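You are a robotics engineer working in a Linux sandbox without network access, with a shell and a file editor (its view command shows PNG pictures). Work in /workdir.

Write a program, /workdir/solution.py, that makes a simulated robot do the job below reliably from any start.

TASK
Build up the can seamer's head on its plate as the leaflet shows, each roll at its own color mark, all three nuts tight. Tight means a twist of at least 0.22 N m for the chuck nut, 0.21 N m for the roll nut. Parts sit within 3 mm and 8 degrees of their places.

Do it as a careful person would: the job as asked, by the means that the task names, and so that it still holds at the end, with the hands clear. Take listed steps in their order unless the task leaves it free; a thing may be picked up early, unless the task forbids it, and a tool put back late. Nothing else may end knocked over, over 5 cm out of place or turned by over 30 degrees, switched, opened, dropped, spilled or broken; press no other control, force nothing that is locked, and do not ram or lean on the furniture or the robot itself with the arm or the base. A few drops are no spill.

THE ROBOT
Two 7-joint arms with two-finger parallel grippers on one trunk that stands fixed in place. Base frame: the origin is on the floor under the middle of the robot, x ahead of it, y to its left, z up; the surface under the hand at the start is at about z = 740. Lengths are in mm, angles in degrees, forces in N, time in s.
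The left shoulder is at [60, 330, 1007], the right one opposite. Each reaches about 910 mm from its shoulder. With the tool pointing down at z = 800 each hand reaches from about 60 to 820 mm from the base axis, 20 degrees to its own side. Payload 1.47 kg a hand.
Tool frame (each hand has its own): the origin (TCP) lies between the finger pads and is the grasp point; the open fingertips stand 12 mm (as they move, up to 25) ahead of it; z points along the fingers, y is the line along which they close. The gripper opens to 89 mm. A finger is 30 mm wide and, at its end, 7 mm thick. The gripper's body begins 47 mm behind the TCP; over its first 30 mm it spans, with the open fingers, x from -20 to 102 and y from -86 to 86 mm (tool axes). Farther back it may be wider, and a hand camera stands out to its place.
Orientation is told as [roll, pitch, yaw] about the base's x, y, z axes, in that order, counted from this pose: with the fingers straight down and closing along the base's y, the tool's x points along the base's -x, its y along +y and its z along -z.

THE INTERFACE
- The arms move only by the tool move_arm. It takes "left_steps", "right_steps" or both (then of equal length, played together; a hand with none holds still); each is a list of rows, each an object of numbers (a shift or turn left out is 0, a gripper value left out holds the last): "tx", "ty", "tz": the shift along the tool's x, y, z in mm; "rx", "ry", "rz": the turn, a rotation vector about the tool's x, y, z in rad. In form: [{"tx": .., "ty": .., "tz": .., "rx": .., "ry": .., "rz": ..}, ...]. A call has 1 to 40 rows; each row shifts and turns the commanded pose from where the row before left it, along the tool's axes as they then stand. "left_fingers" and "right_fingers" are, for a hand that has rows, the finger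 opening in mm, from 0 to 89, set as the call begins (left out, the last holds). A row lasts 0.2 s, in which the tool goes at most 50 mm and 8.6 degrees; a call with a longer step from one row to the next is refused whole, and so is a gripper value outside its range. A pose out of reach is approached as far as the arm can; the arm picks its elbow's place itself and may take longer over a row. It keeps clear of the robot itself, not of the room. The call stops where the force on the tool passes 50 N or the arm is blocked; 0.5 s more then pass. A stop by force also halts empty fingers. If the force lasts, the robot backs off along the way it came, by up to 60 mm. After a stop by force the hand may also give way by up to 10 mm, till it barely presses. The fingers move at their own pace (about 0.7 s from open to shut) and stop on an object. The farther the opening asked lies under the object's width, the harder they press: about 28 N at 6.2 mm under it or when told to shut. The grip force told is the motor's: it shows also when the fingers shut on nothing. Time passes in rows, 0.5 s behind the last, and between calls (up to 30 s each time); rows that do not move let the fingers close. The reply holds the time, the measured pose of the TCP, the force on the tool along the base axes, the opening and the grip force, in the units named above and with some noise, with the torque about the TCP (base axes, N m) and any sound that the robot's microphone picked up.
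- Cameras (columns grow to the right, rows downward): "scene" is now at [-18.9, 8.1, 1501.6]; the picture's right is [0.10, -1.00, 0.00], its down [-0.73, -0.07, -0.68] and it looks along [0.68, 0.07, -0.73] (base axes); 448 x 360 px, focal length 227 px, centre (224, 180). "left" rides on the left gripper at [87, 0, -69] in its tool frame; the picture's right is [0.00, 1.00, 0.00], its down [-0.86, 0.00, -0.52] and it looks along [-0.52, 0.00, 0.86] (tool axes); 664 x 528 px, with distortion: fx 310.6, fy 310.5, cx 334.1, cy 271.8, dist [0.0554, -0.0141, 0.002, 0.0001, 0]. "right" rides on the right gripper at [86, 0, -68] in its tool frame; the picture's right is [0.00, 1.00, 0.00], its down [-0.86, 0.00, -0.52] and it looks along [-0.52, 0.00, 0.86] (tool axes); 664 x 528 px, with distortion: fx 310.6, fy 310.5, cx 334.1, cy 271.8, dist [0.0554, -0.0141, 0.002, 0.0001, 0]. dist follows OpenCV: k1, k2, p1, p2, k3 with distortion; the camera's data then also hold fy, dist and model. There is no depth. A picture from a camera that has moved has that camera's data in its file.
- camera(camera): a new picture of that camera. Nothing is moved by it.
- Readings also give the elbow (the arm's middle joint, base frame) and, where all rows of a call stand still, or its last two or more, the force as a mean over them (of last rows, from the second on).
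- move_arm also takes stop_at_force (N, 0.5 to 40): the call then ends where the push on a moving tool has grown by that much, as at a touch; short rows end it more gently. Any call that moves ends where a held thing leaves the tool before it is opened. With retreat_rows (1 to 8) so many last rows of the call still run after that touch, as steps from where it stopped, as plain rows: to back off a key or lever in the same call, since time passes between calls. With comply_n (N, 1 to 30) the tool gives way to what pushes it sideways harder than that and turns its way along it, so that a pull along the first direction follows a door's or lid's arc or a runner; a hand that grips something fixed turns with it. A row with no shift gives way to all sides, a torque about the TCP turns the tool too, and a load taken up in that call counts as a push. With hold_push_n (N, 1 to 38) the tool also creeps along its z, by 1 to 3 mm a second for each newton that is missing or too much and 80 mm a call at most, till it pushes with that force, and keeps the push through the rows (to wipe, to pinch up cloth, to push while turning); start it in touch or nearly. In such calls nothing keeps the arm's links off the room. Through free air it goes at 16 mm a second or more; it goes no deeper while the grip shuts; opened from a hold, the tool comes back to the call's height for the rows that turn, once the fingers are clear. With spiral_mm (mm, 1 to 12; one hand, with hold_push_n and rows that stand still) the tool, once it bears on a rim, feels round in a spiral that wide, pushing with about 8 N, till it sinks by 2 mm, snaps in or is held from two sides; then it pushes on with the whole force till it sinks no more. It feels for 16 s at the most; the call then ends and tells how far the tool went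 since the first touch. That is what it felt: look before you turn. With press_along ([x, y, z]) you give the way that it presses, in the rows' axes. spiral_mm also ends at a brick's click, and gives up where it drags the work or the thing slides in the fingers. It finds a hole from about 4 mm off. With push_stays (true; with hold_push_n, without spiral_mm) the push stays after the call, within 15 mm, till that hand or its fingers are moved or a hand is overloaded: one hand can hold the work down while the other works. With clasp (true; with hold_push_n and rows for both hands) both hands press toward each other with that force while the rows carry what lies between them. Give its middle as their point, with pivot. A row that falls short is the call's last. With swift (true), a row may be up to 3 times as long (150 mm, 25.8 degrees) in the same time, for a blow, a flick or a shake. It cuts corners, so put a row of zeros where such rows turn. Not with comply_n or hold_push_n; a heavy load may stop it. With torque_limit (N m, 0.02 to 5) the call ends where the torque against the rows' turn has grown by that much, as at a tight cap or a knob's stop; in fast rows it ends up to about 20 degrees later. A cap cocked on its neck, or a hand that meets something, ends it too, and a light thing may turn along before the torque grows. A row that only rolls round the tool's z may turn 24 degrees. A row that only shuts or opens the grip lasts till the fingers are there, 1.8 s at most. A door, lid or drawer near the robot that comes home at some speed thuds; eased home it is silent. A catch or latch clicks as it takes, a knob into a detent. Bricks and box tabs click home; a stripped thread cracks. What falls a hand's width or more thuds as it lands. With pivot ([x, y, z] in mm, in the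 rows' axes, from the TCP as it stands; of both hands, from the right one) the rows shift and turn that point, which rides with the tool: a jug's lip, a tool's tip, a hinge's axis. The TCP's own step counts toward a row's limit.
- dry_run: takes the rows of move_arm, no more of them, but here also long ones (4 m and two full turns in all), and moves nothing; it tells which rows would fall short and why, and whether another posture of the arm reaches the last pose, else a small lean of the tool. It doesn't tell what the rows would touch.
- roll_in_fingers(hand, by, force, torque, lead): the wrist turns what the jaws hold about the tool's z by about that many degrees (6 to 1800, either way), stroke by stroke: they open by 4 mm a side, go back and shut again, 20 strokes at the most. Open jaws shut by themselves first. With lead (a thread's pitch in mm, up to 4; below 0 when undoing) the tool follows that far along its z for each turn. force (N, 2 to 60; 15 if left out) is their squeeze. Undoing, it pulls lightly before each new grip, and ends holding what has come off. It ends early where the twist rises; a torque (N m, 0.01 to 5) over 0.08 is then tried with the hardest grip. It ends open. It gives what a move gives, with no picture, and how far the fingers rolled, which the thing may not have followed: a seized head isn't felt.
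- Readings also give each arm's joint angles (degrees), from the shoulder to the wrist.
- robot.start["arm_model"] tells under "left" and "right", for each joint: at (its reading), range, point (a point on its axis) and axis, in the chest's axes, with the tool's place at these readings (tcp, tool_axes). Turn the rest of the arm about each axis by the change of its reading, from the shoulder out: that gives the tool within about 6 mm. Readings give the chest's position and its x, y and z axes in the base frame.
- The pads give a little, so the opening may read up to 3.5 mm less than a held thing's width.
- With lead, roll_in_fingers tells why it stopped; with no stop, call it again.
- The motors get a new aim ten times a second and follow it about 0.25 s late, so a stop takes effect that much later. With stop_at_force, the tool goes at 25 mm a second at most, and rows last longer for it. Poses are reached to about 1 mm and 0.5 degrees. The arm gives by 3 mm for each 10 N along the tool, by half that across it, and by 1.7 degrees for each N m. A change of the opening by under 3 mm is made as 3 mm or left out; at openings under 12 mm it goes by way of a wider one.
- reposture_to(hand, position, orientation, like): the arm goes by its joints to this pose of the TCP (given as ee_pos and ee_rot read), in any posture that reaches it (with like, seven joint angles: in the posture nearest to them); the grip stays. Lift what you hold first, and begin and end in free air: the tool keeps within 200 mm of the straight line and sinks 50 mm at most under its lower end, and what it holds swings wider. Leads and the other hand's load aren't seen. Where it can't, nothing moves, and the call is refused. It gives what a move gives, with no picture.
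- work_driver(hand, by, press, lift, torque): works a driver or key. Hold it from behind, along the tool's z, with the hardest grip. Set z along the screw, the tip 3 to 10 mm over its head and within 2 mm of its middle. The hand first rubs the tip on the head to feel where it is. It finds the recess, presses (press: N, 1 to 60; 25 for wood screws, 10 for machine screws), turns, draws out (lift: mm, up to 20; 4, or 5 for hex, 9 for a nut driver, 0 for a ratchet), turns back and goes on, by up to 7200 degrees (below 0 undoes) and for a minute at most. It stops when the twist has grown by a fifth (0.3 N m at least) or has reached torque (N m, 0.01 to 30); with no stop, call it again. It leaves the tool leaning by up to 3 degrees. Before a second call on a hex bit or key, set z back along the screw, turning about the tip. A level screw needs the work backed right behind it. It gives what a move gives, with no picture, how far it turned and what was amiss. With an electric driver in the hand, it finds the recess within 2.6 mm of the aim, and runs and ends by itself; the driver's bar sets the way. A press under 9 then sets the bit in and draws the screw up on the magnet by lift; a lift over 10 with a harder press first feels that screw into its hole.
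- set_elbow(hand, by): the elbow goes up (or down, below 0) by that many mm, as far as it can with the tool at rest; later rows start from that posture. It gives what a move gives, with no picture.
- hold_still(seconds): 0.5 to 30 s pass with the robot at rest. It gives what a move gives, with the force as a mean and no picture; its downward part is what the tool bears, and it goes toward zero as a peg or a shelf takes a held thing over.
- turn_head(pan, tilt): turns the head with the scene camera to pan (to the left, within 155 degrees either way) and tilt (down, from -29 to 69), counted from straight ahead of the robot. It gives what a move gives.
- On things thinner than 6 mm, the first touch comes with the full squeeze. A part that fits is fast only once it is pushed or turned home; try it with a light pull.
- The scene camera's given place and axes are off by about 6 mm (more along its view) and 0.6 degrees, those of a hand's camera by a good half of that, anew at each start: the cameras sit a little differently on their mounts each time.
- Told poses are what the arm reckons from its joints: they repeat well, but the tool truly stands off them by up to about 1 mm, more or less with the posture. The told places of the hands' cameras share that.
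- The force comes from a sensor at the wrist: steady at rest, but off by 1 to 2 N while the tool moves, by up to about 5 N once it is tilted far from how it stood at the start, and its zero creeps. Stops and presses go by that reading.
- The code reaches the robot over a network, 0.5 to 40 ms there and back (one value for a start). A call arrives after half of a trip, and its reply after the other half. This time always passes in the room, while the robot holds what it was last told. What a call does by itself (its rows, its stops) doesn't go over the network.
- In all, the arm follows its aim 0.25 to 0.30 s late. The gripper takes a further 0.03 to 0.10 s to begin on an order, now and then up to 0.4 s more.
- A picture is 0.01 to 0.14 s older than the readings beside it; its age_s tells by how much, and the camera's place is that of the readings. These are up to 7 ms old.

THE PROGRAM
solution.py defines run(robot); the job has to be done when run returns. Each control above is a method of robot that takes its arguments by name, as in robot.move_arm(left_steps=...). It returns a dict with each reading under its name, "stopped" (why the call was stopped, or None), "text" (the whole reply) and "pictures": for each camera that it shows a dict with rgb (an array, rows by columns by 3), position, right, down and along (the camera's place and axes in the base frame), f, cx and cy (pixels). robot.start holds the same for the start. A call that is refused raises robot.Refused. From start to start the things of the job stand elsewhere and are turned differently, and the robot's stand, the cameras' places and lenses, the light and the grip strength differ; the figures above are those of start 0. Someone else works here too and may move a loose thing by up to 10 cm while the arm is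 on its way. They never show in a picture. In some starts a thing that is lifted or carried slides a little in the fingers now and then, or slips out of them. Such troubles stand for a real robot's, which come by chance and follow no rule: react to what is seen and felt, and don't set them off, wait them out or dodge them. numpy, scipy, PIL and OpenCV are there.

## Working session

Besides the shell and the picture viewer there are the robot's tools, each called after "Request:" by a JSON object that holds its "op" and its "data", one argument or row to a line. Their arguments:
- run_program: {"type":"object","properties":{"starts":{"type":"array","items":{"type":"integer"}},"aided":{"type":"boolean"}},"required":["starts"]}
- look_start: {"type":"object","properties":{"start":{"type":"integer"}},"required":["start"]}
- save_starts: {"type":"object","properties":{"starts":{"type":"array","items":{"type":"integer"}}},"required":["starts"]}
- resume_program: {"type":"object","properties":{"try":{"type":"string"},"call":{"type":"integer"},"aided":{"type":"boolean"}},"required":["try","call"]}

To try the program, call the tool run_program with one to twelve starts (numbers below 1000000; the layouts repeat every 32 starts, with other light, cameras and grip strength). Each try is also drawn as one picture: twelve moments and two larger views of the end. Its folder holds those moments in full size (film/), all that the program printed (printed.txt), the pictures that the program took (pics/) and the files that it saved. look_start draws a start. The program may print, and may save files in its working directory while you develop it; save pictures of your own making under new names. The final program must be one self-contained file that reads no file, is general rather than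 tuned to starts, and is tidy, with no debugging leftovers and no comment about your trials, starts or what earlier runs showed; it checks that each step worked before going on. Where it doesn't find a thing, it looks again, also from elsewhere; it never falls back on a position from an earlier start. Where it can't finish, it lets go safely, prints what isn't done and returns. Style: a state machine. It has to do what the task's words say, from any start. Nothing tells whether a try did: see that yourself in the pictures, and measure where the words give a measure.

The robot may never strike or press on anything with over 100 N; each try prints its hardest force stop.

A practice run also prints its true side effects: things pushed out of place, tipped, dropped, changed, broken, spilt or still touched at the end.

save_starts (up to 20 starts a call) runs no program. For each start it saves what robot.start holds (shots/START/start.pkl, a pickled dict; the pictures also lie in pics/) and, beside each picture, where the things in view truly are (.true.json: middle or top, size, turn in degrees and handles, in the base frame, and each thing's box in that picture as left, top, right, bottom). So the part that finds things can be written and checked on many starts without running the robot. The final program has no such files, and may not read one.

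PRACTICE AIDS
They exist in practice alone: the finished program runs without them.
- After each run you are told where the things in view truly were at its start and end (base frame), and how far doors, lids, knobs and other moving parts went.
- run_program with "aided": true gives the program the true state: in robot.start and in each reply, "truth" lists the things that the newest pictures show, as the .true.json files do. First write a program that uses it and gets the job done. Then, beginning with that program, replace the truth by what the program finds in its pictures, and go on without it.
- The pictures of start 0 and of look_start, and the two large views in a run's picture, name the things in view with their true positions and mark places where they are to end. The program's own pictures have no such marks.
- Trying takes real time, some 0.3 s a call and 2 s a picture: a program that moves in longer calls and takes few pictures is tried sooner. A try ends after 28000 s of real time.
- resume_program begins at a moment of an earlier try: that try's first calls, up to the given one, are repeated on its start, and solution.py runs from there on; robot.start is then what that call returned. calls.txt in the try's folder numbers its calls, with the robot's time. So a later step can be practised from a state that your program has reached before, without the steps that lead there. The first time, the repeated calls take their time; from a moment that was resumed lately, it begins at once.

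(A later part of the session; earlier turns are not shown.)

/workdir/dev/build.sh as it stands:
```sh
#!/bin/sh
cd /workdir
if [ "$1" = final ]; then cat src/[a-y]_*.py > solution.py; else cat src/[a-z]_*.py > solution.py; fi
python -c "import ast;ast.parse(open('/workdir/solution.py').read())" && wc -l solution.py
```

```bash
cd /workdir; cat src/e_job.py; cat src/z_debug.py
```

```text
# ------------------------------------------------------------- state machine

TIGHTEN_TO = 0.30      # N m, as far as the grip allows
TWIST_DOUBT = 0.025    # N m, of the wrist's reading
SEATED = 3.0           # how far above its seat a part may seem to be
PATIENCE = 70          # states that one step may pass through


class State(Enum):
    SURVEY = auto()
    CHOOSE = auto()
    SEARCH = auto()
    APPROACH = auto()
    PICK = auto()
    SET_DOWN = auto()
    FIT = auto()
    CHECK = auto()
    TIGHTEN = auto()
    RECOVER = auto()
    FINISH = auto()
    END = auto()


class Job:
    """Each state is the method of that name; it does its work, checks it and returns the next state."""

    def __init__(self, robot):
        self.robot = robot
        self.arms = [Arm(robot, "left"), Arm(robot, "right")]
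        self.arm = None            # the one at work; the other is parked
        self.leaflet = None
        self.todo, self.done = leaflet_steps(1), []
        self.loose = []            # parts believed to lie about
        self.upsets = dict.fromkeys(PARTS, Upset.NONE)
        self.grip = None
        self.on_post = None        # the present step's part, once it has been let go there
        self.last_place = None     # where the part that is wanted was last known to be
        self.twist = None          # that the present nut has borne, once it has been turned
        self.effort = 0

    def run(self):
        state = State.SURVEY
        while state is not State.END:
            self.effort += 1
            if self.effort > PATIENCE:
                state = State.FINISH
            try:
                state = getattr(self, state.name.lower())()
            except (Dropped, Hindered, self.robot.Refused) as trouble:
                print(f"{state.name}: {trouble}")
                state = State.END if state is State.FINISH else State.RECOVER
        for step in self.todo:
            print(f"Not done: the {step.shape.name}" + (", screwed on tight" if step.pitch else ""))
        if not self.todo:
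            print("The head is built up and its three nuts are tight.")

    # -- what is known of the table

    def fixtures(self, plate=None):
        plate = self.arm.plate if plate is None else plate
        things = [Thing(PLATE, plate), Thing(PEDESTAL, plate), self.leaflet]
        return things + [Thing(step.shape, step.pose(plate)) for step in self.done]

    def obstacles(self, but=None):
        return ([(thing, 6.0 if thing is self.leaflet else 0.0) for thing in self.fixtures()]
                + [(part, 2.5) for part in self.loose if part is not but])

    def take_in(self, view):
        """Brings the list of loose parts up to date with a picture; returns the parts in it."""
        wanted = list(dict.fromkeys(step.shape for step in self.todo))
        fixtures = self.fixtures() + [other.hand for other in self.arms if other is not self.arm]
        fixtures += [self.arm.load] if self.arm.held else []
        seen = find_parts(view, wanted, self.upsets, fixtures)
        for known in self.loose:
            near = [part for part in seen if part.apart(known) < 20]
            for part in near:
                if part.shape.two_faced and part.pose[:3, 2] @ known.pose[:3, 2] < -0.5:
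                    part.pose = part.flipped().pose
            if not near and np.linalg.norm(known.middle - view.eye) < 260 and view.inside(view.project(known.skin)).all():
                # Shade can hide a part's colour, but not its edges.
                twin = Thing(known.shape, known.pose)
                twin.score = fit_edges([view], twin, [2, 2, 0, 0, 0, 3], (6, 4, 3, 2, 2), others=fixtures)
                seen += [twin] if twin.score > 0.55 else []

        def outdated(part):
            if part.shape not in wanted or any(part.apart(other) < 20 for other in seen):
                return True
            points = part.skin
            in_sight = view.inside(view.project(points), 12) & (np.linalg.norm(points - view.eye, axis=1) < 400)
            blockers = view.blockers + [(thing, 4.0) for thing in fixtures + seen]
            return (in_sight & free_sight(view, points - view.eye, blockers)).all()

        self.loose = seen + [part for part in self.loose if not outdated(part)]
        return seen

    def suspect(self, shape, upset=Upset.TIPPED):
        self.upsets[shape] = max(upset, self.upsets[shape])

    def use(self, arm):
        if self.arm and (self.arm is not arm or arm.is_contorted):
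            self.park(self.arm)
        self.arm = arm

    def park(self, arm):
        y = arm.shoulder[1] if arm.plate is None else arm.plate[1, 3] + 420 * arm.sign
        aside = arm.facing(np.array([590, y, 1000]), np.clip(arm.winding, -130, 130))
        try:
            arm.travel(aside, None if arm.held else WIDE_OPEN)
        except Hindered:
            if np.linalg.norm(arm.pose[:3, 3] - aside[:3, 3]) > 150:
                raise
        arm.set_posture()

    def look_from(self, x, y, z, wrist, pitch=0.0):
        arm = self.arm
        arm.travel(arm.within_reach(arm.facing(np.array([x, y, z]), wrist, pitch), 25), WIDE_OPEN)
        return arm.look()

    # -- survey

    def survey(self):
        """Finds the plate, its marks, the leaflet and the parts, and sets both hand cameras true."""
        self.arm = None
        for arm in self.arms:
            self.park(arm)
        picture = self.robot.camera(camera="scene")["pictures"]["scene"]
        plate = find_plate(View(picture, camera_pose(picture)), (620, 0), 330)
        votes, sights = 0, []
        for arm in self.arms:
            self.use(arm)
            plate, views = self.face_plate(plate)
            if plate is None:
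                return State.FINISH
            self.calibrate(plate, views)
            votes += sum(gold_side(view, plate) for view in views)
            leaflet = find_leaflet(views[0], plate)
            if leaflet and (self.leaflet is None or leaflet.score > self.leaflet.score):
                self.leaflet = leaflet
            sights += views
        if not votes or self.leaflet is None:
            self.effort += PATIENCE // 3
            return State.SURVEY
        self.todo = leaflet_steps(np.sign(votes))
        for view in sights:
            self.take_in(view)
        return State.CHOOSE

    def face_plate(self, guess):
        """Looks at the plate's front; without a guess, or if that is wrong, along the whole table."""
        spots = [guess.pose[:2, 3]] if guess else []
        for x, y in spots + [(640, 0), (640, 200 * self.arm.sign), (500, 0)]:
            view = self.look_from(x - 125, y + 30 * self.arm.sign, 1010, -145 * self.arm.sign, -20)
            plate = find_plate(view, (x, y), 220)
            if plate and fit_edges([view], plate, [10, 10, 0, 0, 0, 3], (10, 6, 4, 3, 2)) > 0.15:
                return plate, [view]
        return None, []

    def calibrate(self, plate, views):
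        """Sees the plate from all round to fix its pose and the camera's mount, and feels its height."""
        arm, mount_slack = self.arm, [6, 6, 6, 0.6, 0.6, 0.6]
        x, y = plate.pose[:2, 3] - 30 * unit(plate.pose[:2, 3] - arm.shoulder[:2])
        for wrist, pitch in ((-140, -6), (-55, 0), (35, 6), (125, 0)):
            views.append(self.look_from(x, y, 945, wrist * arm.sign, pitch))
            fit_edges(views, plate, [6, 6, 0, 0, 0, 1], (14, 10, 6, 4), mount_slack=mount_slack)
        corner = carry(plate.pose, [-46, 86 * arm.sign, 15 + tip_reach(0)])
        above = arm.at_level(tool_pose(corner, bearing(plate.pose[:, 0]) + 180), TRAVEL_LEVEL)
        arm.travel(above, 0)
        arm.glide(pose_at(corner, above[:3, :3]), pace=12)
        if not arm.feel_to(shifted(arm.aim, -23 * UP), 4, 0.8):
            raise Hindered("the plate is not where it seemed")
        error = carry(arm.pose, [0, 0, tip_reach(0)])[2] - PLATE_TOP
        if abs(error) > 8:
            raise Hindered("something is in the way on the plate")
        arm.height_error += error
        arm.aim = shifted(arm.aim, -error * UP)
        for view in views:
            view.lower(error)
        for x, aside, pitch in ((630, 300, -10), (490, 260, 0)):
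            views.append(self.look_from(x, plate.pose[1, 3] + aside * arm.sign, 1000, 130 * arm.sign, pitch))
        if fit_edges(views, plate, [3, 3, 0, 0, 0, 1], (8, 6, 4, 3, 2, 2, 1.5), mount_slack=mount_slack) < 0.4:
            raise Hindered("the plate's pictures don't agree")
        arm.mount, arm.plate = views[0].mount, plate.pose

    # -- fetching a part

    def choose(self):
        """Picks the part and the grip for the next step."""
        if not self.todo:
            return State.FINISH
        step = self.todo[0]
        parts = [part for part in self.loose if part.shape is step.shape]
        if not parts:
            return State.SEARCH
        fixed = self.obstacles()[:len(self.fixtures())]
        grips = [plan_grip(self.arms, part, self.obstacles(part), step, fixed) for part in parts]
        self.grip = min(grips, key=lambda grip: grip.cost)
        if self.grip.arm is None:
            # It is hemmed in: make room by moving its nearest neighbour.
            others = [part for part in self.loose if part not in parts and part.apart(parts[0]) < 130]
            for part in sorted(others, key=parts[0].apart):
                self.grip = plan_grip(self.arms, part, self.obstacles(part))
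                if self.grip.arm:
                    return State.APPROACH
            self.last_place = parts[0].pose[:3, 3]
            self.loose = [part for part in self.loose if part not in parts]
            return State.SEARCH
        return State.APPROACH

    def search(self):
        """Looks over the table from many places, beginning where the part was last known to be."""
        shape, middle = self.todo[0].shape, self.arm.plate[:3, 3]
        start = middle if self.last_place is None else self.last_place
        spots = [start] + sorted((middle + [x, y, 0] for x in (-190, 30) for y in (-340, -120, 120, 340)),
                                 key=lambda spot: np.linalg.norm(spot - start))
        self.effort += 5
        for x, y, _ in spots:
            self.use(self.arms[0] if y > middle[1] / 2 else self.arms[1])
            y = np.clip(y, middle[1] - 380, middle[1] + 380)
            for wrist in sorted((-120, 0, 120), key=lambda wrist: abs(wrist - self.arm.winding)):
                seen = self.take_in(self.look_from(np.clip(x, 440, 760), y, 960, wrist))
                if any(part.shape is shape for part in seen):
                    return State.CHOOSE
        self.suspect(shape, Upset.LEANING if self.upsets[shape] else Upset.TIPPED)
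        return State.SEARCH

    def approach(self):
        """Goes over the part and makes sure that it, and the room round it, are still there."""
        grip = self.grip
        self.use(grip.arm)
        arm, tool = self.arm, grip.part.pose @ grip.tool
        above = arm.at_level(tool, LOOK_LEVEL)
        if clearance(carry(above, hand_skin(WIDE_OPEN)), self.obstacles(grip.part)) < 10:
            above = arm.within_reach(arm.at_level(tool, TRAVEL_LEVEL), 2)
        arm.travel(above, WIDE_OPEN)
        known, self.last_place = grip.part, grip.part.middle
        seen = [part for part in self.take_in(arm.look()) if part.shape is known.shape and part.apart(known) < 8]
        if not seen:
            self.loose = [part for part in self.loose if part is not known]
            return State.CHOOSE
        part, tool = seen[0], shifted(tool, seen[0].middle - known.middle)
        grip.part, grip.tool = part, inverse(part.pose) @ tool
        spun = wrapped(bearing(part.pose[:, 0]) - bearing(known.pose[:, 0]), part.shape.period or 1)
        turned = max(abs(spun), angle_between(part.pose[:3, 2], known.pose[:3, 2])) > 10
        blocked = np.isinf(pose_cost(arm, tool, grip.girth + grip.play, self.obstacles(part)))
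        return State.CHOOSE if turned or blocked else State.PICK

    def pick(self):
        """Comes down round the part, shuts the fingers, checks the width and lifts."""
        arm, grip, part = self.arm, self.grip, self.grip.part
        tool = part.pose @ grip.tool
        arm.glide(shifted(tool, (arm.aim[2, 3] - tool[2, 3]) * UP), fingers=grip.girth + grip.play)
        if arm.feel_to(tool, 8, 4):
            if arm.pose[2, 3] > tool[2, 3] + 2.5:
                arm.failures.append(tool)
                raise Hindered("the fingers met something on the way down")
            arm.move([shifted(arm.aim, 2 * UP)])
        arm.set_fingers(0)
        if not -4 < arm.read("gripper_width") - grip.girth < 2.5:
            arm.set_fingers(grip.girth + grip.play)
            arm.failures.append(tool)
            raise Hindered(f"the fingers missed the {part.shape.name}")
        self.loose = [other for other in self.loose if other is not part]
        held = Thing(part.shape, inverse(arm.pose) @ part.pose)
        arm.held, arm.girth = Thing(part.shape, shifted(held.pose, held.middle * [0, -1, 0])), grip.girth
        self.on_post, self.twist = None, None
        arm.rise()
        return State.FIT if grip.direct else State.SET_DOWN

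    def look_at_load(self):
        """Measures how the part sits in the fingers; returns the picture, or None if that can't be told."""
        arm = self.arm
        view, load = arm.look(), arm.load
        if fit_held(view, load, arm.pose[:3, :3], self.fixtures()) < 0.35:
            return None
        arm.held = Thing(load.shape, inverse(arm.pose) @ load.pose)
        return view

    def set_down(self):
        """Puts the part on a free spot, as near to upright as the hand can turn it, to be taken afresh."""
        arm = self.arm
        place = self.todo[0].pose(arm.plate)[:3, 3]
        taker = max(self.arms, key=lambda other: other.slack(other.facing(place, 0)))
        for _ in range(4):
            tool, tilt = plan_set_down(arm, taker, self.obstacles()), None
            if tool is None:
                tool = self.grip.part.pose @ self.grip.tool   # back to where it came from
                break
            arm.travel(arm.at_level(tool, TRAVEL_LEVEL))
            tilt, view = arm.load.tilt, self.look_at_load()
            if view:
                self.take_in(view)
            tool = arm.at_level(tool, TABLE + 1.5)
            room = clearance(carry(tool, arm.held.skin), self.obstacles())
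            if abs(arm.load.tilt - tilt) < 6 and room > 8 and np.isfinite(best_release(arm, [tool], self.obstacles())[1]):
                break
        arm.travel(arm.at_level(tool, TRAVEL_LEVEL))
        arm.feel_to(shifted(tool, 8 * UP), 6, 4) or arm.feel_to(shifted(tool, -7 * UP), 4, 1.2)
        self.loose.insert(0, arm.load.settled())
        arm.let_go(APPROACH_PLAY[0])
        arm.rise()
        return State.CHOOSE

    # -- mounting it

    def see_plate(self, view, part):
        """The plate's pose as it shows in one picture, past a part."""
        plate = Thing(PLATE, self.arm.plate)
        fit_edges([view], plate, [1, 1, 0, 0, 0, 0.2], (4, 3, 2, 2), others=self.fixtures()[2:] + [part])
        return plate.pose

    def fit(self):
        """Lines the part up over its post by eye, then lowers it by feel."""
        arm, step = self.arm, self.todo[0]
        seats = [step.pose(arm.plate) @ pose_at([0, 0, 0], turn(spin)) for spin in alike_turns(step.shape)]
        for _ in range(4):
            tool, cost = best_release(arm, [seat @ inverse(arm.held.pose) for seat in seats], self.obstacles())
            if np.isinf(cost):
                return State.SET_DOWN
            seat, above = inverse(arm.plate) @ tool @ arm.held.pose, arm.at_level(tool, TRAVEL_LEVEL)
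            arm.travel(above)
            view = self.look_at_load()
            if view is None:
                return State.SET_DOWN
            tool = self.see_plate(view, arm.load) @ seat @ inverse(arm.held.pose)
            if (gap(tool, above) < 3 and angle_between(tool[:3, 2], above[:3, 2]) < 3
                    and np.isfinite(best_release(arm, [tool], self.obstacles())[1])):
                break
        else:
            return State.SET_DOWN
        rim = step.post - step.seat
        arm.glide(shifted(tool, (arm.aim[2, 3] - tool[2, 3]) * UP), shifted(tool, (rim + 5) * UP), pace=10)
        self.lower(tool, step.ledge - step.seat - 3.5)
        if arm.pose[2, 3] - tool[2, 3] > rim - 3.5:
            arm.rise()
            self.effort += 2
            return State.FIT if self.effort % 3 else State.SET_DOWN
        self.on_post = arm.load
        arm.let_go(RELEASE_PLAY)
        return State.CHECK

    def lower(self, tool, near_enough):
        """Lowers the held part toward a tool pose, feeling round where it catches on the way."""
        arm = self.arm
        for presses_left in (2, 1, 0):
            arm.feel_to(shifted(arm.aim, (tool[2, 3] - 1.5 - arm.aim[2, 3]) * UP), 8, 2)
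            if arm.pose[2, 3] - tool[2, 3] < near_enough or not presses_left:
                return
            arm.press_down([arm.aim] * 3, 12, spiral_mm=3)
            if arm.held.shape.period and arm.pose[2, 3] - tool[2, 3] > near_enough:
                twists = [pose_at([0, 0, 0], turn(angle)) for angle in (2, 4, 6, 4, 2, 0, -2, -4, -6, -4, -2, 0)]
                arm.press_down([arm.load.pose @ twist @ inverse(arm.held.pose) for twist in twists], 10, comply_n=3)

    def see_post(self):
        """The present step's part as it sits on its post, or None."""
        arm, step = self.arm, self.todo[0]
        arm.rise()
        arm.set_fingers(WIDE_OPEN)
        for attempt in range(3):
            if attempt:
                wrist = arm.winding
                view = self.look_from(*step.pose(arm.plate)[:2, 3], 900, wrist + (100 if wrist < 40 else -190))
            else:
                view = arm.look()
            seat = step.pose(self.see_plate(view, Thing(step.shape, step.pose(arm.plate))))
            part = fit_on_post(view, step.shape, seat, step.post - step.seat, self.fixtures())
            if part.score > 0.45:
                return part
        return None

    def check(self):
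        """Sees whether the part that was let go is on its seat, or for a nut on its thread; else takes it off."""
        step, part = self.todo[0], self.see_post()
        self.on_post = part
        if part is None:
            self.last_place = step.pose(self.arm.plate)[:3, 3]
            self.suspect(step.shape)
            return State.SEARCH
        height = part.pose[2, 3] - PLATE_TOP
        seated = height < step.seat + SEATED
        if seated and (not step.pitch or (self.twist or 0) > step.twist + TWIST_DOUBT):
            return self.step_done()
        if seated and self.twist is None:
            # Only a nut that is the wrong way up slides past its thread.
            part = part.flipped()
            self.suspect(step.shape)
        elif step.pitch and height < step.post - 2:
            return State.TIGHTEN
        self.grip = plan_grip([self.arm], part, self.obstacles(), step, self.obstacles())
        if self.grip.arm is None:
            return State.FINISH
        self.arm.travel(self.arm.at_level(part.pose @ self.grip.tool, TRAVEL_LEVEL))
        return State.PICK

    def step_done(self):
        self.done.append(self.todo.pop(0))
        self.on_post, self.last_place, self.twist, self.effort = None, None, None, 0
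        for arm in self.arms:
            arm.failures.clear()
        return State.CHOOSE

    def tighten(self):
        """Runs the nut down its thread; it is done once it is on its seat and holds against the twist."""
        step, nut = self.todo[0], self.on_post
        self.use(max(self.arms, key=lambda arm: min(40, arm.slack(arm.facing(nut.pose[:3, 3], 0))) + (arm is self.arm)))
        arm = self.arm
        place = pose_at([*step.pose(arm.plate)[:2, 3], nut.pose[2, 3]])
        grips = [place @ grip_on(step.shape, arm.heading(place[:3, 3]) + 180, lean) for lean in range(5)]
        tool = next((grip for grip in grips if arm.slack(grip) > 5), grips[-1])
        arm.travel(arm.within_reach(arm.at_level(tool, TRAVEL_LEVEL), 2), step.shape.girth + 12)
        if arm.feel_to(tool, 8, 3):
            raise Hindered("the fingers met something on the way to the nut")
        self.twist, left = 0.0, nut.pose[2, 3] - PLATE_TOP - step.seat
        arm.note(self.robot.roll_in_fingers(hand=arm.side, by=360 * float(np.clip(left / step.pitch + 1.5, 1.5, 5)),
                                            force=15, torque=step.twist + 0.05, lead=step.pitch))
        if left < SEATED:
            self.twist = self.feel_twist(step.shape)
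        return State.CHECK

    def feel_twist(self, shape):
        """Turns the nut on, a degree at a time, in the hardest grip; returns the most twist that it bore."""
        arm, twist = self.arm, 0.0
        idle = arm.read("wrist_torque")[2]
        arm.set_fingers(0)
        for _ in range(15):
            arm.move([arm.aim @ pose_at([0, 0, 0], turn(angle)) for angle in (0.5, 1.0)])
            twist = max(twist, arm.read("wrist_torque")[2] - idle)
            if twist > TIGHTEN_TO:
                break
        arm.set_fingers(shape.girth + 12)
        return twist

    # -- after trouble, and the end

    def recover(self):
        """Gets clear after a drop or a stopped move and takes the work up again."""
        arm = self.arm
        if arm is None or self.leaflet is None or any(other.plate is None for other in self.arms):
            self.effort += PATIENCE // 4
            return State.SURVEY
        if arm.held and arm.is_empty():
            self.suspect(arm.held.shape)
            if gap(arm.pose, self.todo[0].pose(arm.plate)) < 40:
                self.on_post = arm.load
            self.last_place, arm.held = arm.pose[:3, 3], None
        arm.rise()
        if len(arm.failures) > 2 or arm.is_contorted:
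            self.park(arm)
        if arm.held:
            return State.SET_DOWN
        if self.on_post:
            return State.CHECK
        self.robot.hold_still(seconds=2)
        self.take_in(self.look_from(*arm.pose[:2, 3], 940, np.clip(arm.winding, -140, 140)))
        return State.CHOOSE

    def finish(self):
        """Puts down what is still held and takes the hands clear."""
        if self.arm and self.arm.held:
            self.set_down()
        if self.arm:
            self.park(self.arm)
        return State.END


def run(robot):
    Job(robot).run()


# ---- practice only
import pickle as _pk, time as _tm, traceback as _tb, sys as _sys
_L=open('debug.txt','w'); _T={'truth':None,'clock':0,'n':0,'job':None,'pic':0}; _REC=[]
np.set_printoptions(precision=2,suppress=True,linewidth=250)
def _log(*a): print(*a,file=_L,flush=True)
class _Spy:
    def __init__(s,r): s.r=r; s.start=r.start; s.Refused=r.Refused
    def __getattr__(s,name):
        def call(**k):
            out=getattr(s.r,name)(**k); _T['n']+=1; _T['clock']=out.get('clock',_T['clock'])
            if out.get('truth'): _T['truth']=out['truth']
            _REC.append((name,k,{a:b for a,b in out.items() if a!='pictures'}))
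            if name=='camera':
                _T['pic']=_T['n']; t=[(x['name'],x['centre'],x['tilt'],x['yaw']) for x in out.get('truth') or [] if x.get('tilt',0)>3 and x['name']!='leaflet']
                if t: _log('  TILTED',t)
                return out
            if name=='hold_still': return out
            h=k.get('hand') or ('left' if 'left_steps' in k else 'right'); fr=_sys._getframe(1); who=[]
            while fr and len(who)<3: who.append(fr.f_code.co_name); fr=fr.f_back
            _log('    #%d t%.0f'%(_T['n'],_T['clock']),'<'.join(w for w in who if w not in('move','w')),h[0],{a:(len(b) if 'steps' in a else b) for a,b in k.items() if a not in('hand','press_along')},out[h+'_ee_pos'],out[h+'_ee_rot'],'w',out[h+'_gripper_width'],'F',out[h+'_wrist_force'],'T',out[h+'_wrist_torque'],'J',np.round(out[h+'_joint angles']).astype(int).tolist(),(out['stopped'] or '').replace('; the commanded pose now lies on the row\'s line, as far along as the tool got','').replace('the force on the tool changed by as much as was asked','TOUCH'),{a:b for a,b in out.items() if not a.startswith(('left_','right_','chest','head')) and 'allow a turn' not in a and 'stopped in' not in a and a not in('text','pictures','stopped','clock','truth')} or '')
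            return out
        return call
def _wrap(name):
    f=getattr(Job,name)
    def w(self):
        _log('%s %s #%d t%.0f'%(name.upper(),self.todo[0].shape.name if self.todo else '',_T['n'],_T['clock']))
        try: return f(self)
        except Exception as e: _log('  !!',type(e).__name__,e); raise
        finally:
            if name=='choose' and self.grip and self.grip.arm and self.todo: g=self.grip; _log('  grip',g.arm.side,g.part.shape.name,g.part.pose[:3,3],'cost %.0f'%g.cost,angles_of(g.part.pose@g.tool),g.direct)
            if name=='survey': [_log('  cal',a.side,'herr %.2f'%a.height_error,a.mount,a.plate is not None and (a.plate[:2,3],round(bearing(a.plate[:,0]),2))) for a in self.arms]; _log('  loose',len(self.loose),[(p.shape.name,p.pose[:2,3].round().tolist()) for p in self.loose])
    setattr(Job,name,w)
for _s in State:
    if _s is not State.END: _wrap(_s.name.lower())
_FITS=[]
def _keep(kind,view,things,others): _FITS.append((kind,_T['pic'],view.told,view.mount,[(b.shape.name,b.pose,m,2*abs(b.shape.solids[3].centre[1])-7) for b,m in view.blockers],[(t.shape.name,t.pose) for t in things],[(t.shape.name,t.pose) for t in others]))
_fh=fit_held
def fit_held(view,part,axes,others):
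    p0=part.pose; s=_fh(view,part,axes,others); d=(part.pose[:3,3]-p0[:3,3])@axes; r=np.degrees(Rotation.from_matrix(part.pose[:3,:3]@p0[:3,:3].T).as_rotvec())@axes
    _log('  held #%d sup %.2f'%(_T['pic'],s),d,r); _keep('held',view,[part,Thing(part.shape,p0)],others); return s
_fp=fit_on_post
def fit_on_post(view,shape,seat,travel,others):
    p=_fp(view,shape,seat,travel,others); _log('  post #%d sup %.2f'%(_T['pic'],p.score),p.pose[:3,3]-seat[:3,3]); _keep('post',view,[p,Thing(shape,seat)],others); return p
_fe=fit_edges
def fit_edges(views,thing,*a,**k):
    p0=thing.pose; s=_fe(views,thing,*a,**k)
    if thing.shape is PLATE and 'others' in k: _log('  plate sup %.2f'%s,(thing.pose-p0)[:2,3]); _keep('plate',views[0],[thing],k['others'])
    return s
_fd=find_parts
def find_parts(view,shapes,tumbled,fixtures):
    ps=_fd(view,shapes,tumbled,fixtures); _log('  seen #%d'%_T['pic'],[(p.shape.name,*p.middle[:2].round().astype(int).tolist(),*([('T%d'%round(p.tilt),round(bearing(p.pose[:,2])))] if p.rest else []),round(float(p.score),2)) for p in ps]); _keep('parts',view,ps,fixtures); return ps
_tt=Job.feel_twist
def _tw(self,shape): t=_tt(self,shape); _log('  twist %.3f'%t); return t
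Job.feel_twist=_tw
def run(robot):
    j=Job(_Spy(robot))
    try: j.run()
    except Exception: _log(_tb.format_exc()); print(_tb.format_exc()[-700:])
    _pk.dump((_REC,_FITS),open('rec.pkl','wb')); print('calls',_T['n'],'t',_T['clock'])
```

```bash
cd /workdir; dev/build.sh; cat dev/inject.py; cat dev/show.sh; cat dev/inj_sum.py; ls runs | tail -30
```

```text
1574 solution.py

# ---- practice only: drops made on purpose, to try the recovery
import random as _rn
_pick=Job.pick; _hit=set(); _R=_rn.Random()
def _inj(self):
    nxt=_pick(self); arm=self.arm; k=len(self.done)
    if k in _hit or _R.random()>INJECT_P or self.grip.part.rest: return nxt
    _hit.add(k); tool=plan_set_down(arm,arm,self.obstacles())
    if tool is None: return nxt
    _log('INJECT',arm.held.shape.name)
    arm.travel(arm.at_level(arm.facing(tool[:3,3],_R.uniform(-30,30),_R.uniform(*INJECT_PITCH)),TRAVEL_LEVEL))
    arm.glide(shifted(arm.aim,-_R.uniform(20,50)*UP))
    held=arm.held; arm.held=None; arm.set_fingers(arm.girth+25); arm.set_fingers(0); arm.held=held
    raise Dropped('injected')
Job.pick=_inj
#!/bin/sh
# compact log
sed 's/ J \[[^]]*\]//; s/_steps//; s/_fingers/_f/; s/stop_at_force/saf/' $1/debug.txt | cut -c1-${2:-220}
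import sys,re
for run in sys.argv[1:]:
    print('==',run); line=''; last=None
    for l in open(run+'/debug.txt'):
        if l.startswith('INJECT'): print(line); line=l.strip()+': '; last=None
        elif l.startswith('  TILTED') and line:
            t=[(a[0][:12],a[2]) for a in eval(l[9:]) if a[1][2]<800]
            if t and t!=last: line+=str(t)+' '; last=t
        elif re.match('[A-Z_]+ ',l) and line:
            line+={'SET_DOWN':'D','SEARCH':'S','CHOOSE':'','APPROACH':'a','PICK':'p','FIT':'F','CHECK':'c','TIGHTEN':'T','RECOVER':'R'}.get(l.split()[0],l.split()[0])
        elif l.startswith('  !!'): line+='!('+l[5:].strip()[9:40]+')'
        elif l.startswith('  twist'): line+='('+l.split()[1]+')'
    print(line)
015_start1
015_start2
015_start3
015_start33
015_start34
015_start5
016_start0
016_start13
016_start34
016_start36
016_start37
016_start38
016_start39
016_start40
016_start41
016_start42
016_start43
016_start9
017_start64
017_start71
017_start72
017_start75
018_start64
018_start66
018_start67
018_start68
018_start69
018_start70
018_start71
018_start73
```

Request:
{"op": "run_program", "data": {
  "starts": [43,44,45,46,47,76,77,78,79,96,97,98],
  "aided": true
}}

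```text
start 43: the program ran to its end; ended at 1182 s after 351 calls; force stops 0; side effects: none; picture: runs/019_start43/film.png
truly, at the start (base frame, mm): chuck spacer middle [491.0, 142.0, 749.0], turned 42.0 degrees; seaming chuck middle [635.0, -28.0, 748.0], turned -27.0 degrees; roll arm middle [795.0, 403.0, 770.0], turned -111.0 degrees; bronze bushing middle [515.0, 276.0, 751.0], turned 28.0 degrees; gold seaming roll middle [766.0, -126.0, 748.0], turned -109.0 degrees; thrust collar middle [609.0, 399.0, 744.0], turned 153.0 degrees; roll arm middle [728.0, -26.0, 770.0], turned 172.0 degrees; bronze bushing middle [521.0, -12.0, 751.0], turned -137.0 degrees; blue seaming roll middle [716.0, 308.0, 748.0], turned 15.0 degrees; thrust collar middle [610.0, -126.0, 744.0], turned 20.0 degrees; chuck nut middle [506.0, -126.0, 748.0], turned -20.0 degrees; roll nut middle [605.0, 537.0, 747.0], turned -15.0 degrees; roll nut middle [688.0, -214.0, 747.0], turned 80.0 degrees
truly, at the end (base frame, mm): chuck spacer middle [640.0, 110.0, 793.0], turned 42.0 degrees; seaming chuck middle [640.0, 110.0, 811.0], turned 0.0 degrees; roll arm middle [640.0, 168.0, 814.0], turned -91.0 degrees; gold seaming roll middle [640.0, 168.0, 811.0], turned -110.0 degrees; thrust collar middle [639.0, 168.0, 825.0], turned 124.0 degrees; roll arm middle [640.0, 52.0, 814.0], turned -91.0 degrees; blue seaming roll middle [640.0, 52.0, 811.0], turned -46.0 degrees; thrust collar middle [640.0, 52.0, 825.0], turned 39.0 degrees; chuck nut middle [640.0, 110.0, 828.0], turned -28.0 degrees; roll nut middle [640.0, 168.0, 836.0], turned -69.0 degrees; roll nut middle [640.0, 52.0, 836.0], turned 90.0 degrees
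PICK: the fingers missed the bushing
FIT: the thrust collar slipped out
The head is built up and its three nuts are tight.
calls 351 t 1181.8

start 44: the program ran to its end; ended at 1142 s after 322 calls; force stops 0; side effects: none; picture: runs/019_start44/film.png
truly, at the start (base frame, mm): chuck spacer middle [608.0, 326.0, 749.0], turned 136.0 degrees; seaming chuck middle [477.0, 150.0, 748.0], turned 71.0 degrees; roll arm middle [464.0, 420.0, 770.0], turned 56.0 degrees; bronze bushing middle [759.0, 27.0, 751.0], turned 100.0 degrees; gold seaming roll middle [659.0, -59.0, 748.0], turned -133.0 degrees; thrust collar middle [766.0, 191.0, 744.0], turned 20.0 degrees; roll arm middle [779.0, -330.0, 770.0], turned -151.0 degrees; bronze bushing middle [423.0, -45.0, 751.0], turned -75.0 degrees; blue seaming roll middle [708.0, 259.0, 748.0], turned 89.0 degrees; thrust collar middle [481.0, 18.0, 744.0], turned 175.0 degrees; chuck nut middle [544.0, -197.0, 748.0], turned -20.0 degrees; roll nut middle [679.0, 429.0, 747.0], turned 172.0 degrees; roll nut middle [643.0, -175.0, 747.0], turned -75.0 degrees
truly, at the end (base frame, mm): chuck spacer middle [640.0, 110.0, 793.0], turned 115.0 degrees; seaming chuck middle [640.0, 110.0, 811.0], turned 88.0 degrees; roll arm middle [640.0, 168.0, 814.0], turned -91.0 degrees; gold seaming roll middle [639.0, 168.0, 811.0], turned -165.0 degrees; thrust collar middle [640.0, 52.0, 825.0], turned 10.0 degrees; roll arm middle [640.0, 52.0, 814.0], turned -91.0 degrees; blue seaming roll middle [639.0, 52.0, 811.0], turned 38.0 degrees; thrust collar middle [639.0, 167.0, 825.0], turned -155.0 degrees; chuck nut middle [640.0, 110.0, 828.0], turned -16.0 degrees; roll nut middle [640.0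, 168.0, 836.0], turned 143.0 degrees; roll nut middle [640.0, 52.0, 836.0], turned -65.0 degrees
The head is built up and its three nuts are tight.
calls 322 t 1142.1

start 45: the program ran to its end; ended at 1106 s after 333 calls; force stops 0; side effects: none; picture: runs/019_start45/film.png
truly, at the start (base frame, mm): chuck spacer middle [568.0, 174.0, 749.0], turned -44.0 degrees; seaming chuck middle [464.0, 129.0, 748.0], turned -21.0 degrees; roll arm middle [663.0, 428.0, 770.0], turned -173.0 degrees; bronze bushing middle [651.0, 170.0, 751.0], turned 144.0 degrees; gold seaming roll middle [797.0, -186.0, 748.0], turned -52.0 degrees; thrust collar middle [555.0, 236.0, 744.0], turned 68.0 degrees; roll arm middle [462.0, -45.0, 770.0], turned -162.0 degrees; bronze bushing middle [618.0, -118.0, 751.0], turned 15.0 degrees; blue seaming roll middle [674.0, 301.0, 748.0], turned -61.0 degrees; thrust collar middle [466.0, -175.0, 744.0], turned -103.0 degrees; chuck nut middle [586.0, -266.0, 748.0], turned -98.0 degrees; roll nut middle [484.0, 347.0, 747.0], turned 15.0 degrees; roll nut middle [673.0, -164.0, 747.0], turned 69.0 degrees
truly, at the end (base frame, mm): seaming chuck middle [640.0, 9.0, 811.0], turned 0.0 degrees; roll arm middle [640.0, 68.0, 814.0], turned -91.0 degrees; gold seaming roll middle [640.0, 68.0, 811.0], turned -13.0 degrees; thrust collar middle [640.0, 68.0, 825.0], turned 67.0 degrees; roll arm middle [640.0, -48.0, 814.0], turned -91.0 degrees; blue seaming roll middle [640.0, -48.0, 811.0], turned -116.0 degrees; thrust collar middle [640.0, -48.0, 825.0], turned -95.0 degrees; chuck nut middle [640.0, 10.0, 828.0], turned -94.0 degrees; roll nut middle [640.0, 68.0, 836.0], turned -25.0 degrees
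PICK: the roll arm slipped out
PICK: the blue roll slipped out
The head is built up and its three nuts are tight.
calls 333 t 1105.7

start 46: the program ran to its end; ended at 1091 s after 317 calls; force stops 0; side effects: none; picture: runs/019_start46/film.png
truly, at the start (base frame, mm): chuck spacer middle [476.0, 115.0, 749.0], turned -133.0 degrees; seaming chuck middle [596.0, -168.0, 748.0], turned 18.0 degrees; roll arm middle [773.0, -130.0, 770.0], turned -170.0 degrees; bronze bushing middle [744.0, 257.0, 751.0], turned -128.0 degrees; gold seaming roll middle [693.0, -254.0, 748.0], turned 177.0 degrees; thrust collar middle [575.0, 318.0, 744.0], turned 125.0 degrees; roll arm middle [565.0, -277.0, 770.0], turned -7.0 degrees; bronze bushing middle [624.0, 105.0, 751.0], turned 52.0 degrees; blue seaming roll middle [724.0, 149.0, 748.0], turned 110.0 degrees; thrust collar middle [764.0, -339.0, 744.0], turned 89.0 degrees; chuck nut middle [482.0, -127.0, 748.0], turned -120.0 degrees; roll nut middle [440.0, 220.0, 747.0], turned -96.0 degrees; roll nut middle [655.0, -427.0, 747.0], turned -63.0 degrees
truly, at the end (base frame, mm): seaming chuck middle [640.0, -40.0, 811.0], turned 89.0 degrees; roll arm middle [640.0, -98.0, 814.0], turned -91.0 degrees; gold seaming roll middle [640.0, 17.0, 811.0], turned -135.0 degrees; thrust collar middle [640.0, 18.0, 825.0], turned 84.0 degrees; roll arm middle [640.0, 18.0, 814.0], turned -91.0 degrees; blue seaming roll middle [640.0, -99.0, 811.0], turned 79.0 degrees; thrust collar middle [640.0, -98.0, 825.0], turned 108.0 degrees; chuck nut middle [640.0, -40.0, 828.0], turned -125.0 degrees; roll nut middle [640.0, -98.0, 836.0], turned 174.0 degrees; roll nut middle [640.0,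 18.0, 836.0], turned -27.0 degrees
PICK: the roll nut slipped out
The head is built up and its three nuts are tight.
calls 317 t 1091.3

start 47: the program ran to its end; ended at 1172 s after 348 calls; force stops 0; side effects: none; picture: runs/019_start47/film.png
truly, at the start (base frame, mm): chuck spacer middle [594.0, -66.0, 749.0], turned 162.0 degrees; seaming chuck middle [771.0, -330.0, 748.0], turned 69.0 degrees; roll arm middle [764.0, -11.0, 770.0], turned -175.0 degrees; bronze bushing middle [766.0, 320.0, 751.0], turned -118.0 degrees; gold seaming roll middle [783.0, -244.0, 748.0], turned 140.0 degrees; thrust collar middle [601.0, 301.0, 744.0], turned 1.0 degrees; roll arm middle [723.0, -116.0, 770.0], turned -110.0 degrees; bronze bushing middle [515.0, 115.0, 751.0], turned 125.0 degrees; blue seaming roll middle [690.0, 204.0, 748.0], turned -131.0 degrees; thrust collar middle [479.0, -288.0, 744.0], turned -74.0 degrees; chuck nut middle [639.0, -236.0, 748.0], turned 4.0 degrees; roll nut middle [623.0, 226.0, 747.0], turned -93.0 degrees; roll nut middle [595.0, -383.0, 747.0], turned 38.0 degrees
truly, at the end (base frame, mm): seaming chuck middle [640.0, 59.0, 811.0], turned 90.0 degrees; roll arm middle [640.0, 2.0, 814.0], turned -91.0 degrees; gold seaming roll middle [640.0, 118.0, 811.0], turned 179.0 degrees; thrust collar middle [640.0, 118.0, 825.0], turned -10.0 degrees; roll arm middle [640.0, 118.0, 814.0], turned -91.0 degrees; blue seaming roll middle [639.0, 2.0, 811.0], turned -156.0 degrees; thrust collar middle [640.0, 2.0, 825.0], turned -60.0 degrees; chuck nut middle [640.0, 60.0, 828.0], turned 8.0 degrees; roll nut middle [640.0, 118.0, 836.0], turned -114.0 degrees; roll nut middle [640.0, 2.0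, 836.0], turned 65.0 degrees
PICK: the roll arm slipped out
PICK: the roll arm slipped out
FIT: the bushing slipped out
The head is built up and its three nuts are tight.
calls 348 t 1171.5

start 76: the program ran to its end; ended at 1084 s after 314 calls; force stops 0; side effects: none; picture: runs/019_start76/film.png
truly, at the start (base frame, mm): chuck spacer middle [608.0, 326.0, 749.0], turned 136.0 degrees; seaming chuck middle [477.0, 150.0, 748.0], turned 71.0 degrees; roll arm middle [464.0, 420.0, 770.0], turned 56.0 degrees; bronze bushing middle [759.0, 27.0, 751.0], turned 100.0 degrees; gold seaming roll middle [659.0, -59.0, 748.0], turned -133.0 degrees; thrust collar middle [766.0, 191.0, 744.0], turned 20.0 degrees; roll arm middle [779.0, -330.0, 770.0], turned -151.0 degrees; bronze bushing middle [423.0, -45.0, 751.0], turned -75.0 degrees; blue seaming roll middle [708.0, 259.0, 748.0], turned 89.0 degrees; thrust collar middle [481.0, 18.0, 744.0], turned 175.0 degrees; chuck nut middle [544.0, -197.0, 748.0], turned -20.0 degrees; roll nut middle [679.0, 429.0, 747.0], turned 172.0 degrees; roll nut middle [643.0, -175.0, 747.0], turned -75.0 degrees
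truly, at the end (base frame, mm): chuck spacer middle [640.0, 110.0, 793.0], turned 116.0 degrees; seaming chuck middle [640.0, 110.0, 811.0], turned 91.0 degrees; roll arm middle [640.0, 168.0, 814.0], turned -91.0 degrees; gold seaming roll middle [639.0, 168.0, 811.0], turned -164.0 degrees; thrust collar middle [640.0, 52.0, 825.0], turned 10.0 degrees; roll arm middle [640.0, 52.0, 814.0], turned -91.0 degrees; blue seaming roll middle [640.0, 52.0, 811.0], turned 39.0 degrees; thrust collar middle [640.0, 168.0, 825.0], turned -154.0 degrees; chuck nut middle [640.0, 110.0, 828.0], turned -17.0 degrees; roll nut middle [640.0, 168.0, 836.0], turned 140.0 degrees; roll nut middle [640.0, 52.0, 836.0], turned -67.0 degrees
The head is built up and its three nuts are tight.
calls 314 t 1083.8

start 77: the program ran to its end; ended at 1212 s after 359 calls; force stops 0; side effects: none; picture: runs/019_start77/film.png
truly, at the start (base frame, mm): chuck spacer middle [568.0, 174.0, 749.0], turned -44.0 degrees; seaming chuck middle [464.0, 129.0, 748.0], turned -21.0 degrees; roll arm middle [663.0, 428.0, 770.0], turned -173.0 degrees; bronze bushing middle [651.0, 170.0, 751.0], turned 144.0 degrees; gold seaming roll middle [797.0, -186.0, 748.0], turned -52.0 degrees; thrust collar middle [555.0, 236.0, 744.0], turned 68.0 degrees; roll arm middle [462.0, -45.0, 770.0], turned -162.0 degrees; bronze bushing middle [618.0, -118.0, 751.0], turned 15.0 degrees; blue seaming roll middle [674.0, 301.0, 748.0], turned -61.0 degrees; thrust collar middle [466.0, -175.0, 744.0], turned -103.0 degrees; chuck nut middle [586.0, -266.0, 748.0], turned -98.0 degrees; roll nut middle [484.0, 347.0, 747.0], turned 15.0 degrees; roll nut middle [673.0, -164.0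, 747.0], turned 69.0 degrees
truly, at the end (base frame, mm): seaming chuck middle [640.0, 10.0, 811.0], turned -1.0 degrees; roll arm middle [640.0, 68.0, 814.0], turned -91.0 degrees; gold seaming roll middle [640.0, 68.0, 811.0], turned -3.0 degrees; thrust collar middle [640.0, -48.0, 825.0], turned 36.0 degrees; roll arm middle [640.0, -48.0, 814.0], turned -91.0 degrees; blue seaming roll middle [640.0, -48.0, 811.0], turned -123.0 degrees; thrust collar middle [640.0, 67.0, 825.0], turned -64.0 degrees; chuck nut middle [640.0, 10.0, 828.0], turned -94.0 degrees; roll nut middle [640.0, 68.0, 836.0], turned -27.0 degrees; roll nut middle [640.0, -48.0, 836.0], turned 67.0 degrees
FIT: the bushing slipped out
The head is built up and its three nuts are tight.
calls 359 t 1212.4

start 78: the program ran to its end; ended at 1075 s after 313 calls; force stops 0; side effects: none; picture: runs/019_start78/film.png
truly, at the start (base frame, mm): chuck spacer middle [476.0, 115.0, 749.0], turned -133.0 degrees; seaming chuck middle [596.0, -168.0, 748.0], turned 18.0 degrees; roll arm middle [773.0, -130.0, 770.0], turned -170.0 degrees; bronze bushing middle [744.0, 257.0, 751.0], turned -128.0 degrees; gold seaming roll middle [693.0, -254.0, 748.0], turned 177.0 degrees; thrust collar middle [575.0, 318.0, 744.0], turned 125.0 degrees; roll arm middle [565.0, -277.0, 770.0], turned -7.0 degrees; bronze bushing middle [624.0, 105.0, 751.0], turned 52.0 degrees; blue seaming roll middle [724.0, 149.0, 748.0], turned 110.0 degrees; thrust collar middle [764.0, -339.0, 744.0], turned 89.0 degrees; chuck nut middle [482.0, -127.0, 748.0], turned -120.0 degrees; roll nut middle [440.0, 220.0, 747.0], turned -96.0 degrees; roll nut middle [655.0, -427.0, 747.0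], turned -63.0 degrees
truly, at the end (base frame, mm): seaming chuck middle [640.0, -41.0, 811.0], turned 90.0 degrees; roll arm middle [640.0, -98.0, 814.0], turned -91.0 degrees; gold seaming roll middle [640.0, 18.0, 811.0], turned -135.0 degrees; thrust collar middle [641.0, 18.0, 825.0], turned 115.0 degrees; roll arm middle [640.0, 18.0, 814.0], turned -91.0 degrees; blue seaming roll middle [640.0, -99.0, 811.0], turned 79.0 degrees; thrust collar middle [640.0, -99.0, 825.0], turned 108.0 degrees; chuck nut middle [640.0, -40.0, 828.0], turned -118.0 degrees; roll nut middle [640.0, -98.0, 836.0], turned 174.0 degrees; roll nut middle [640.0, 18.0, 836.0], turned -28.0 degrees
PICK: the fingers missed the chuck spacer
The head is built up and its three nuts are tight.
calls 313 t 1074.8

start 79: the program ran to its end; ended at 1100 s after 317 calls; force stops 0; side effects: none; picture: runs/019_start79/film.png
truly, at the start (base frame, mm): chuck spacer middle [594.0, -65.0, 749.0], turned 162.0 degrees; seaming chuck middle [771.0, -330.0, 748.0], turned 69.0 degrees; roll arm middle [764.0, -10.0, 770.0], turned -175.0 degrees; bronze bushing middle [766.0, 320.0, 751.0], turned -118.0 degrees; gold seaming roll middle [783.0, -243.0, 748.0], turned 140.0 degrees; thrust collar middle [601.0, 301.0, 744.0], turned 1.0 degrees; roll arm middle [723.0, -116.0, 770.0], turned -110.0 degrees; bronze bushing middle [515.0, 115.0, 751.0], turned 125.0 degrees; blue seaming roll middle [690.0, 205.0, 748.0], turned -131.0 degrees; thrust collar middle [479.0, -288.0, 744.0], turned -74.0 degrees; chuck nut middle [639.0, -236.0, 748.0], turned 4.0 degrees; roll nut middle [623.0, 226.0, 747.0], turned -93.0 degrees; roll nut middle [595.0,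 -383.0, 747.0], turned 38.0 degrees
truly, at the end (base frame, mm): seaming chuck middle [640.0, 60.0, 811.0], turned 88.0 degrees; roll arm middle [640.0, 2.0, 814.0], turned -91.0 degrees; gold seaming roll middle [640.0, 118.0, 811.0], turned 179.0 degrees; thrust collar middle [639.0, 118.0, 825.0], turned -20.0 degrees; roll arm middle [640.0, 118.0, 814.0], turned -91.0 degrees; blue seaming roll middle [640.0, 2.0, 811.0], turned -152.0 degrees; thrust collar middle [640.0, 2.0, 825.0], turned -55.0 degrees; chuck nut middle [640.0, 60.0, 828.0], turned 8.0 degrees; roll nut middle [640.0, 118.0, 836.0], turned -114.0 degrees
The head is built up and its three nuts are tight.
calls 317 t 1099.7

start 96: the program ran to its end; ended at 1120 s after 330 calls; force stops 0; side effects: none; picture: runs/019_start96/film.png
truly, at the start (base frame, mm): chuck spacer middle [524.0, -104.0, 749.0], turned 45.0 degrees; seaming chuck middle [564.0, -362.0, 748.0], turned 4.0 degrees; roll arm middle [429.0, 36.0, 770.0], turned -98.0 degrees; bronze bushing middle [636.0, 250.0, 751.0], turned -24.0 degrees; gold seaming roll middle [630.0, -192.0, 748.0], turned -147.0 degrees; thrust collar middle [441.0, 159.0, 744.0], turned 124.0 degrees; roll arm middle [750.0, -83.0, 770.0], turned -55.0 degrees; bronze bushing middle [545.0, -272.0, 751.0], turned -47.0 degrees; blue seaming roll middle [721.0, 135.0, 748.0], turned 19.0 degrees; thrust collar middle [675.0, -361.0, 744.0], turned -97.0 degrees; chuck nut middle [459.0, -159.0, 748.0], turned -26.0 degrees; roll nut middle [639.0, 373.0, 747.0], turned -62.0 degrees; roll nut middle [699.0, -189.0, 747.0], turned -44.0 degrees
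truly, at the end (base frame, mm): seaming chuck middle [640.0, 10.0, 811.0], turned 1.0 degrees; roll arm middle [640.0, 68.0, 814.0], turned -91.0 degrees; gold seaming roll middle [639.0, 68.0, 811.0], turned -97.0 degrees; thrust collar middle [640.0, 68.0, 825.0], turned 134.0 degrees; roll arm middle [640.0, -48.0, 814.0], turned -91.0 degrees; blue seaming roll middle [639.0, -48.0, 811.0], turned -51.0 degrees; thrust collar middle [639.0, -48.0, 825.0], turned -57.0 degrees; chuck nut middle [640.0, 10.0, 828.0], turned -13.0 degrees; roll nut middle [640.0, 68.0, 836.0], turned -104.0 degrees; roll nut middle [640.0, -48.0, 836.0], turned -45.0 degrees
PICK: the chuck nut slipped out
FIT: the roll arm slipped out
The head is built up and its three nuts are tight.
calls 330 t 1120.1

start 97: the program ran to its end; ended at 1259 s after 380 calls; force stops 0; side effects: none; picture: runs/019_start97/film.png
truly, at the start (base frame, mm): chuck spacer middle [747.0, 196.0, 749.0], turned 15.0 degrees; seaming chuck middle [577.0, -225.0, 748.0], turned 137.0 degrees; roll arm middle [552.0, -8.0, 770.0], turned 83.0 degrees; bronze bushing middle [759.0, 350.0, 751.0], turned -111.0 degrees; gold seaming roll middle [788.0, -156.0, 748.0], turned 96.0 degrees; thrust collar middle [623.0, 326.0, 744.0], turned 132.0 degrees; roll arm middle [548.0, 104.0, 770.0], turned 29.0 degrees; bronze bushing middle [790.0, -91.0, 751.0], turned -144.0 degrees; blue seaming roll middle [837.0, 317.0, 748.0], turned 164.0 degrees; thrust collar middle [694.0, -63.0, 744.0], turned 172.0 degrees; chuck nut middle [688.0, -150.0, 748.0], turned 169.0 degrees; roll nut middle [593.0, 443.0, 747.0], turned 145.0 degrees; roll nut middle [546.0, -136.0, 747.0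], turned 176.0 degrees
truly, at the end (base frame, mm): chuck spacer middle [690.0, 60.0, 793.0], turned 6.0 degrees; seaming chuck middle [690.0, 60.0, 811.0], turned -180.0 degrees; roll arm middle [690.0, 2.0, 814.0], turned -91.0 degrees; gold seaming roll middle [690.0, 118.0, 811.0], turned 105.0 degrees; thrust collar middle [690.0, 118.0, 825.0], turned 122.0 degrees; roll arm middle [690.0, 118.0, 814.0], turned -91.0 degrees; blue seaming roll middle [691.0, 3.0, 811.0], turned 94.0 degrees; thrust collar middle [691.0, 2.0, 825.0], turned 160.0 degrees; chuck nut middle [690.0, 60.0, 828.0], turned 164.0 degrees; roll nut middle [690.0, 118.0, 836.0], turned 103.0 degrees; roll nut middle [690.0, 2.0, 836.0], turned -178.0 degrees
PICK: the fingers missed the bushing
The head is built up and its three nuts are tight.
calls 380 t 1259.5

start 98: the program ran to its end; ended at 1132 s after 330 calls; force stops 0; side effects: none; picture: runs/019_start98/film.png
truly, at the start (base frame, mm): chuck spacer middle [514.0, -2.0, 749.0], turned 65.0 degrees; seaming chuck middle [442.0, 144.0, 748.0], turned 143.0 degrees; roll arm middle [708.0, 205.0, 770.0], turned -81.0 degrees; bronze bushing middle [608.0, 211.0, 751.0], turned -74.0 degrees; gold seaming roll middle [648.0, -78.0, 748.0], turned -164.0 degrees; thrust collar middle [639.0, 347.0, 744.0], turned -134.0 degrees; roll arm middle [751.0, -11.0, 770.0], turned 114.0 degrees; bronze bushing middle [729.0, 106.0, 751.0], turned 40.0 degrees; blue seaming roll middle [791.0, 314.0, 748.0], turned -85.0 degrees; thrust collar middle [593.0, -151.0, 744.0], turned 22.0 degrees; chuck nut middle [668.0, -205.0, 748.0], turned 162.0 degrees; roll nut middle [677.0, 267.0, 747.0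], turned -83.0 degrees; roll nut middle [582.0, -366.0, 747.0], turned -75.0 degrees
truly, at the end (base frame, mm): seaming chuck middle [640.0, 60.0, 811.0], turned -180.0 degrees; roll arm middle [640.0, 118.0, 814.0], turned -91.0 degrees; gold seaming roll middle [640.0, 119.0, 811.0], turned -165.0 degrees; thrust collar middle [640.0, 118.0, 825.0], turned -155.0 degrees; roll arm middle [640.0, 2.0, 814.0], turned -91.0 degrees; blue seaming roll middle [640.0, 1.0, 811.0], turned -136.0 degrees; thrust collar middle [640.0, 2.0, 825.0], turned 40.0 degrees; chuck nut middle [640.0, 60.0, 828.0], turned 166.0 degrees; roll nut middle [640.0, 118.0, 836.0], turned -106.0 degrees; roll nut middle [640.0, 2.0, 836.0], turned -58.0 degrees
The head is built up and its three nuts are tight.
calls 330 t 1132.4
```

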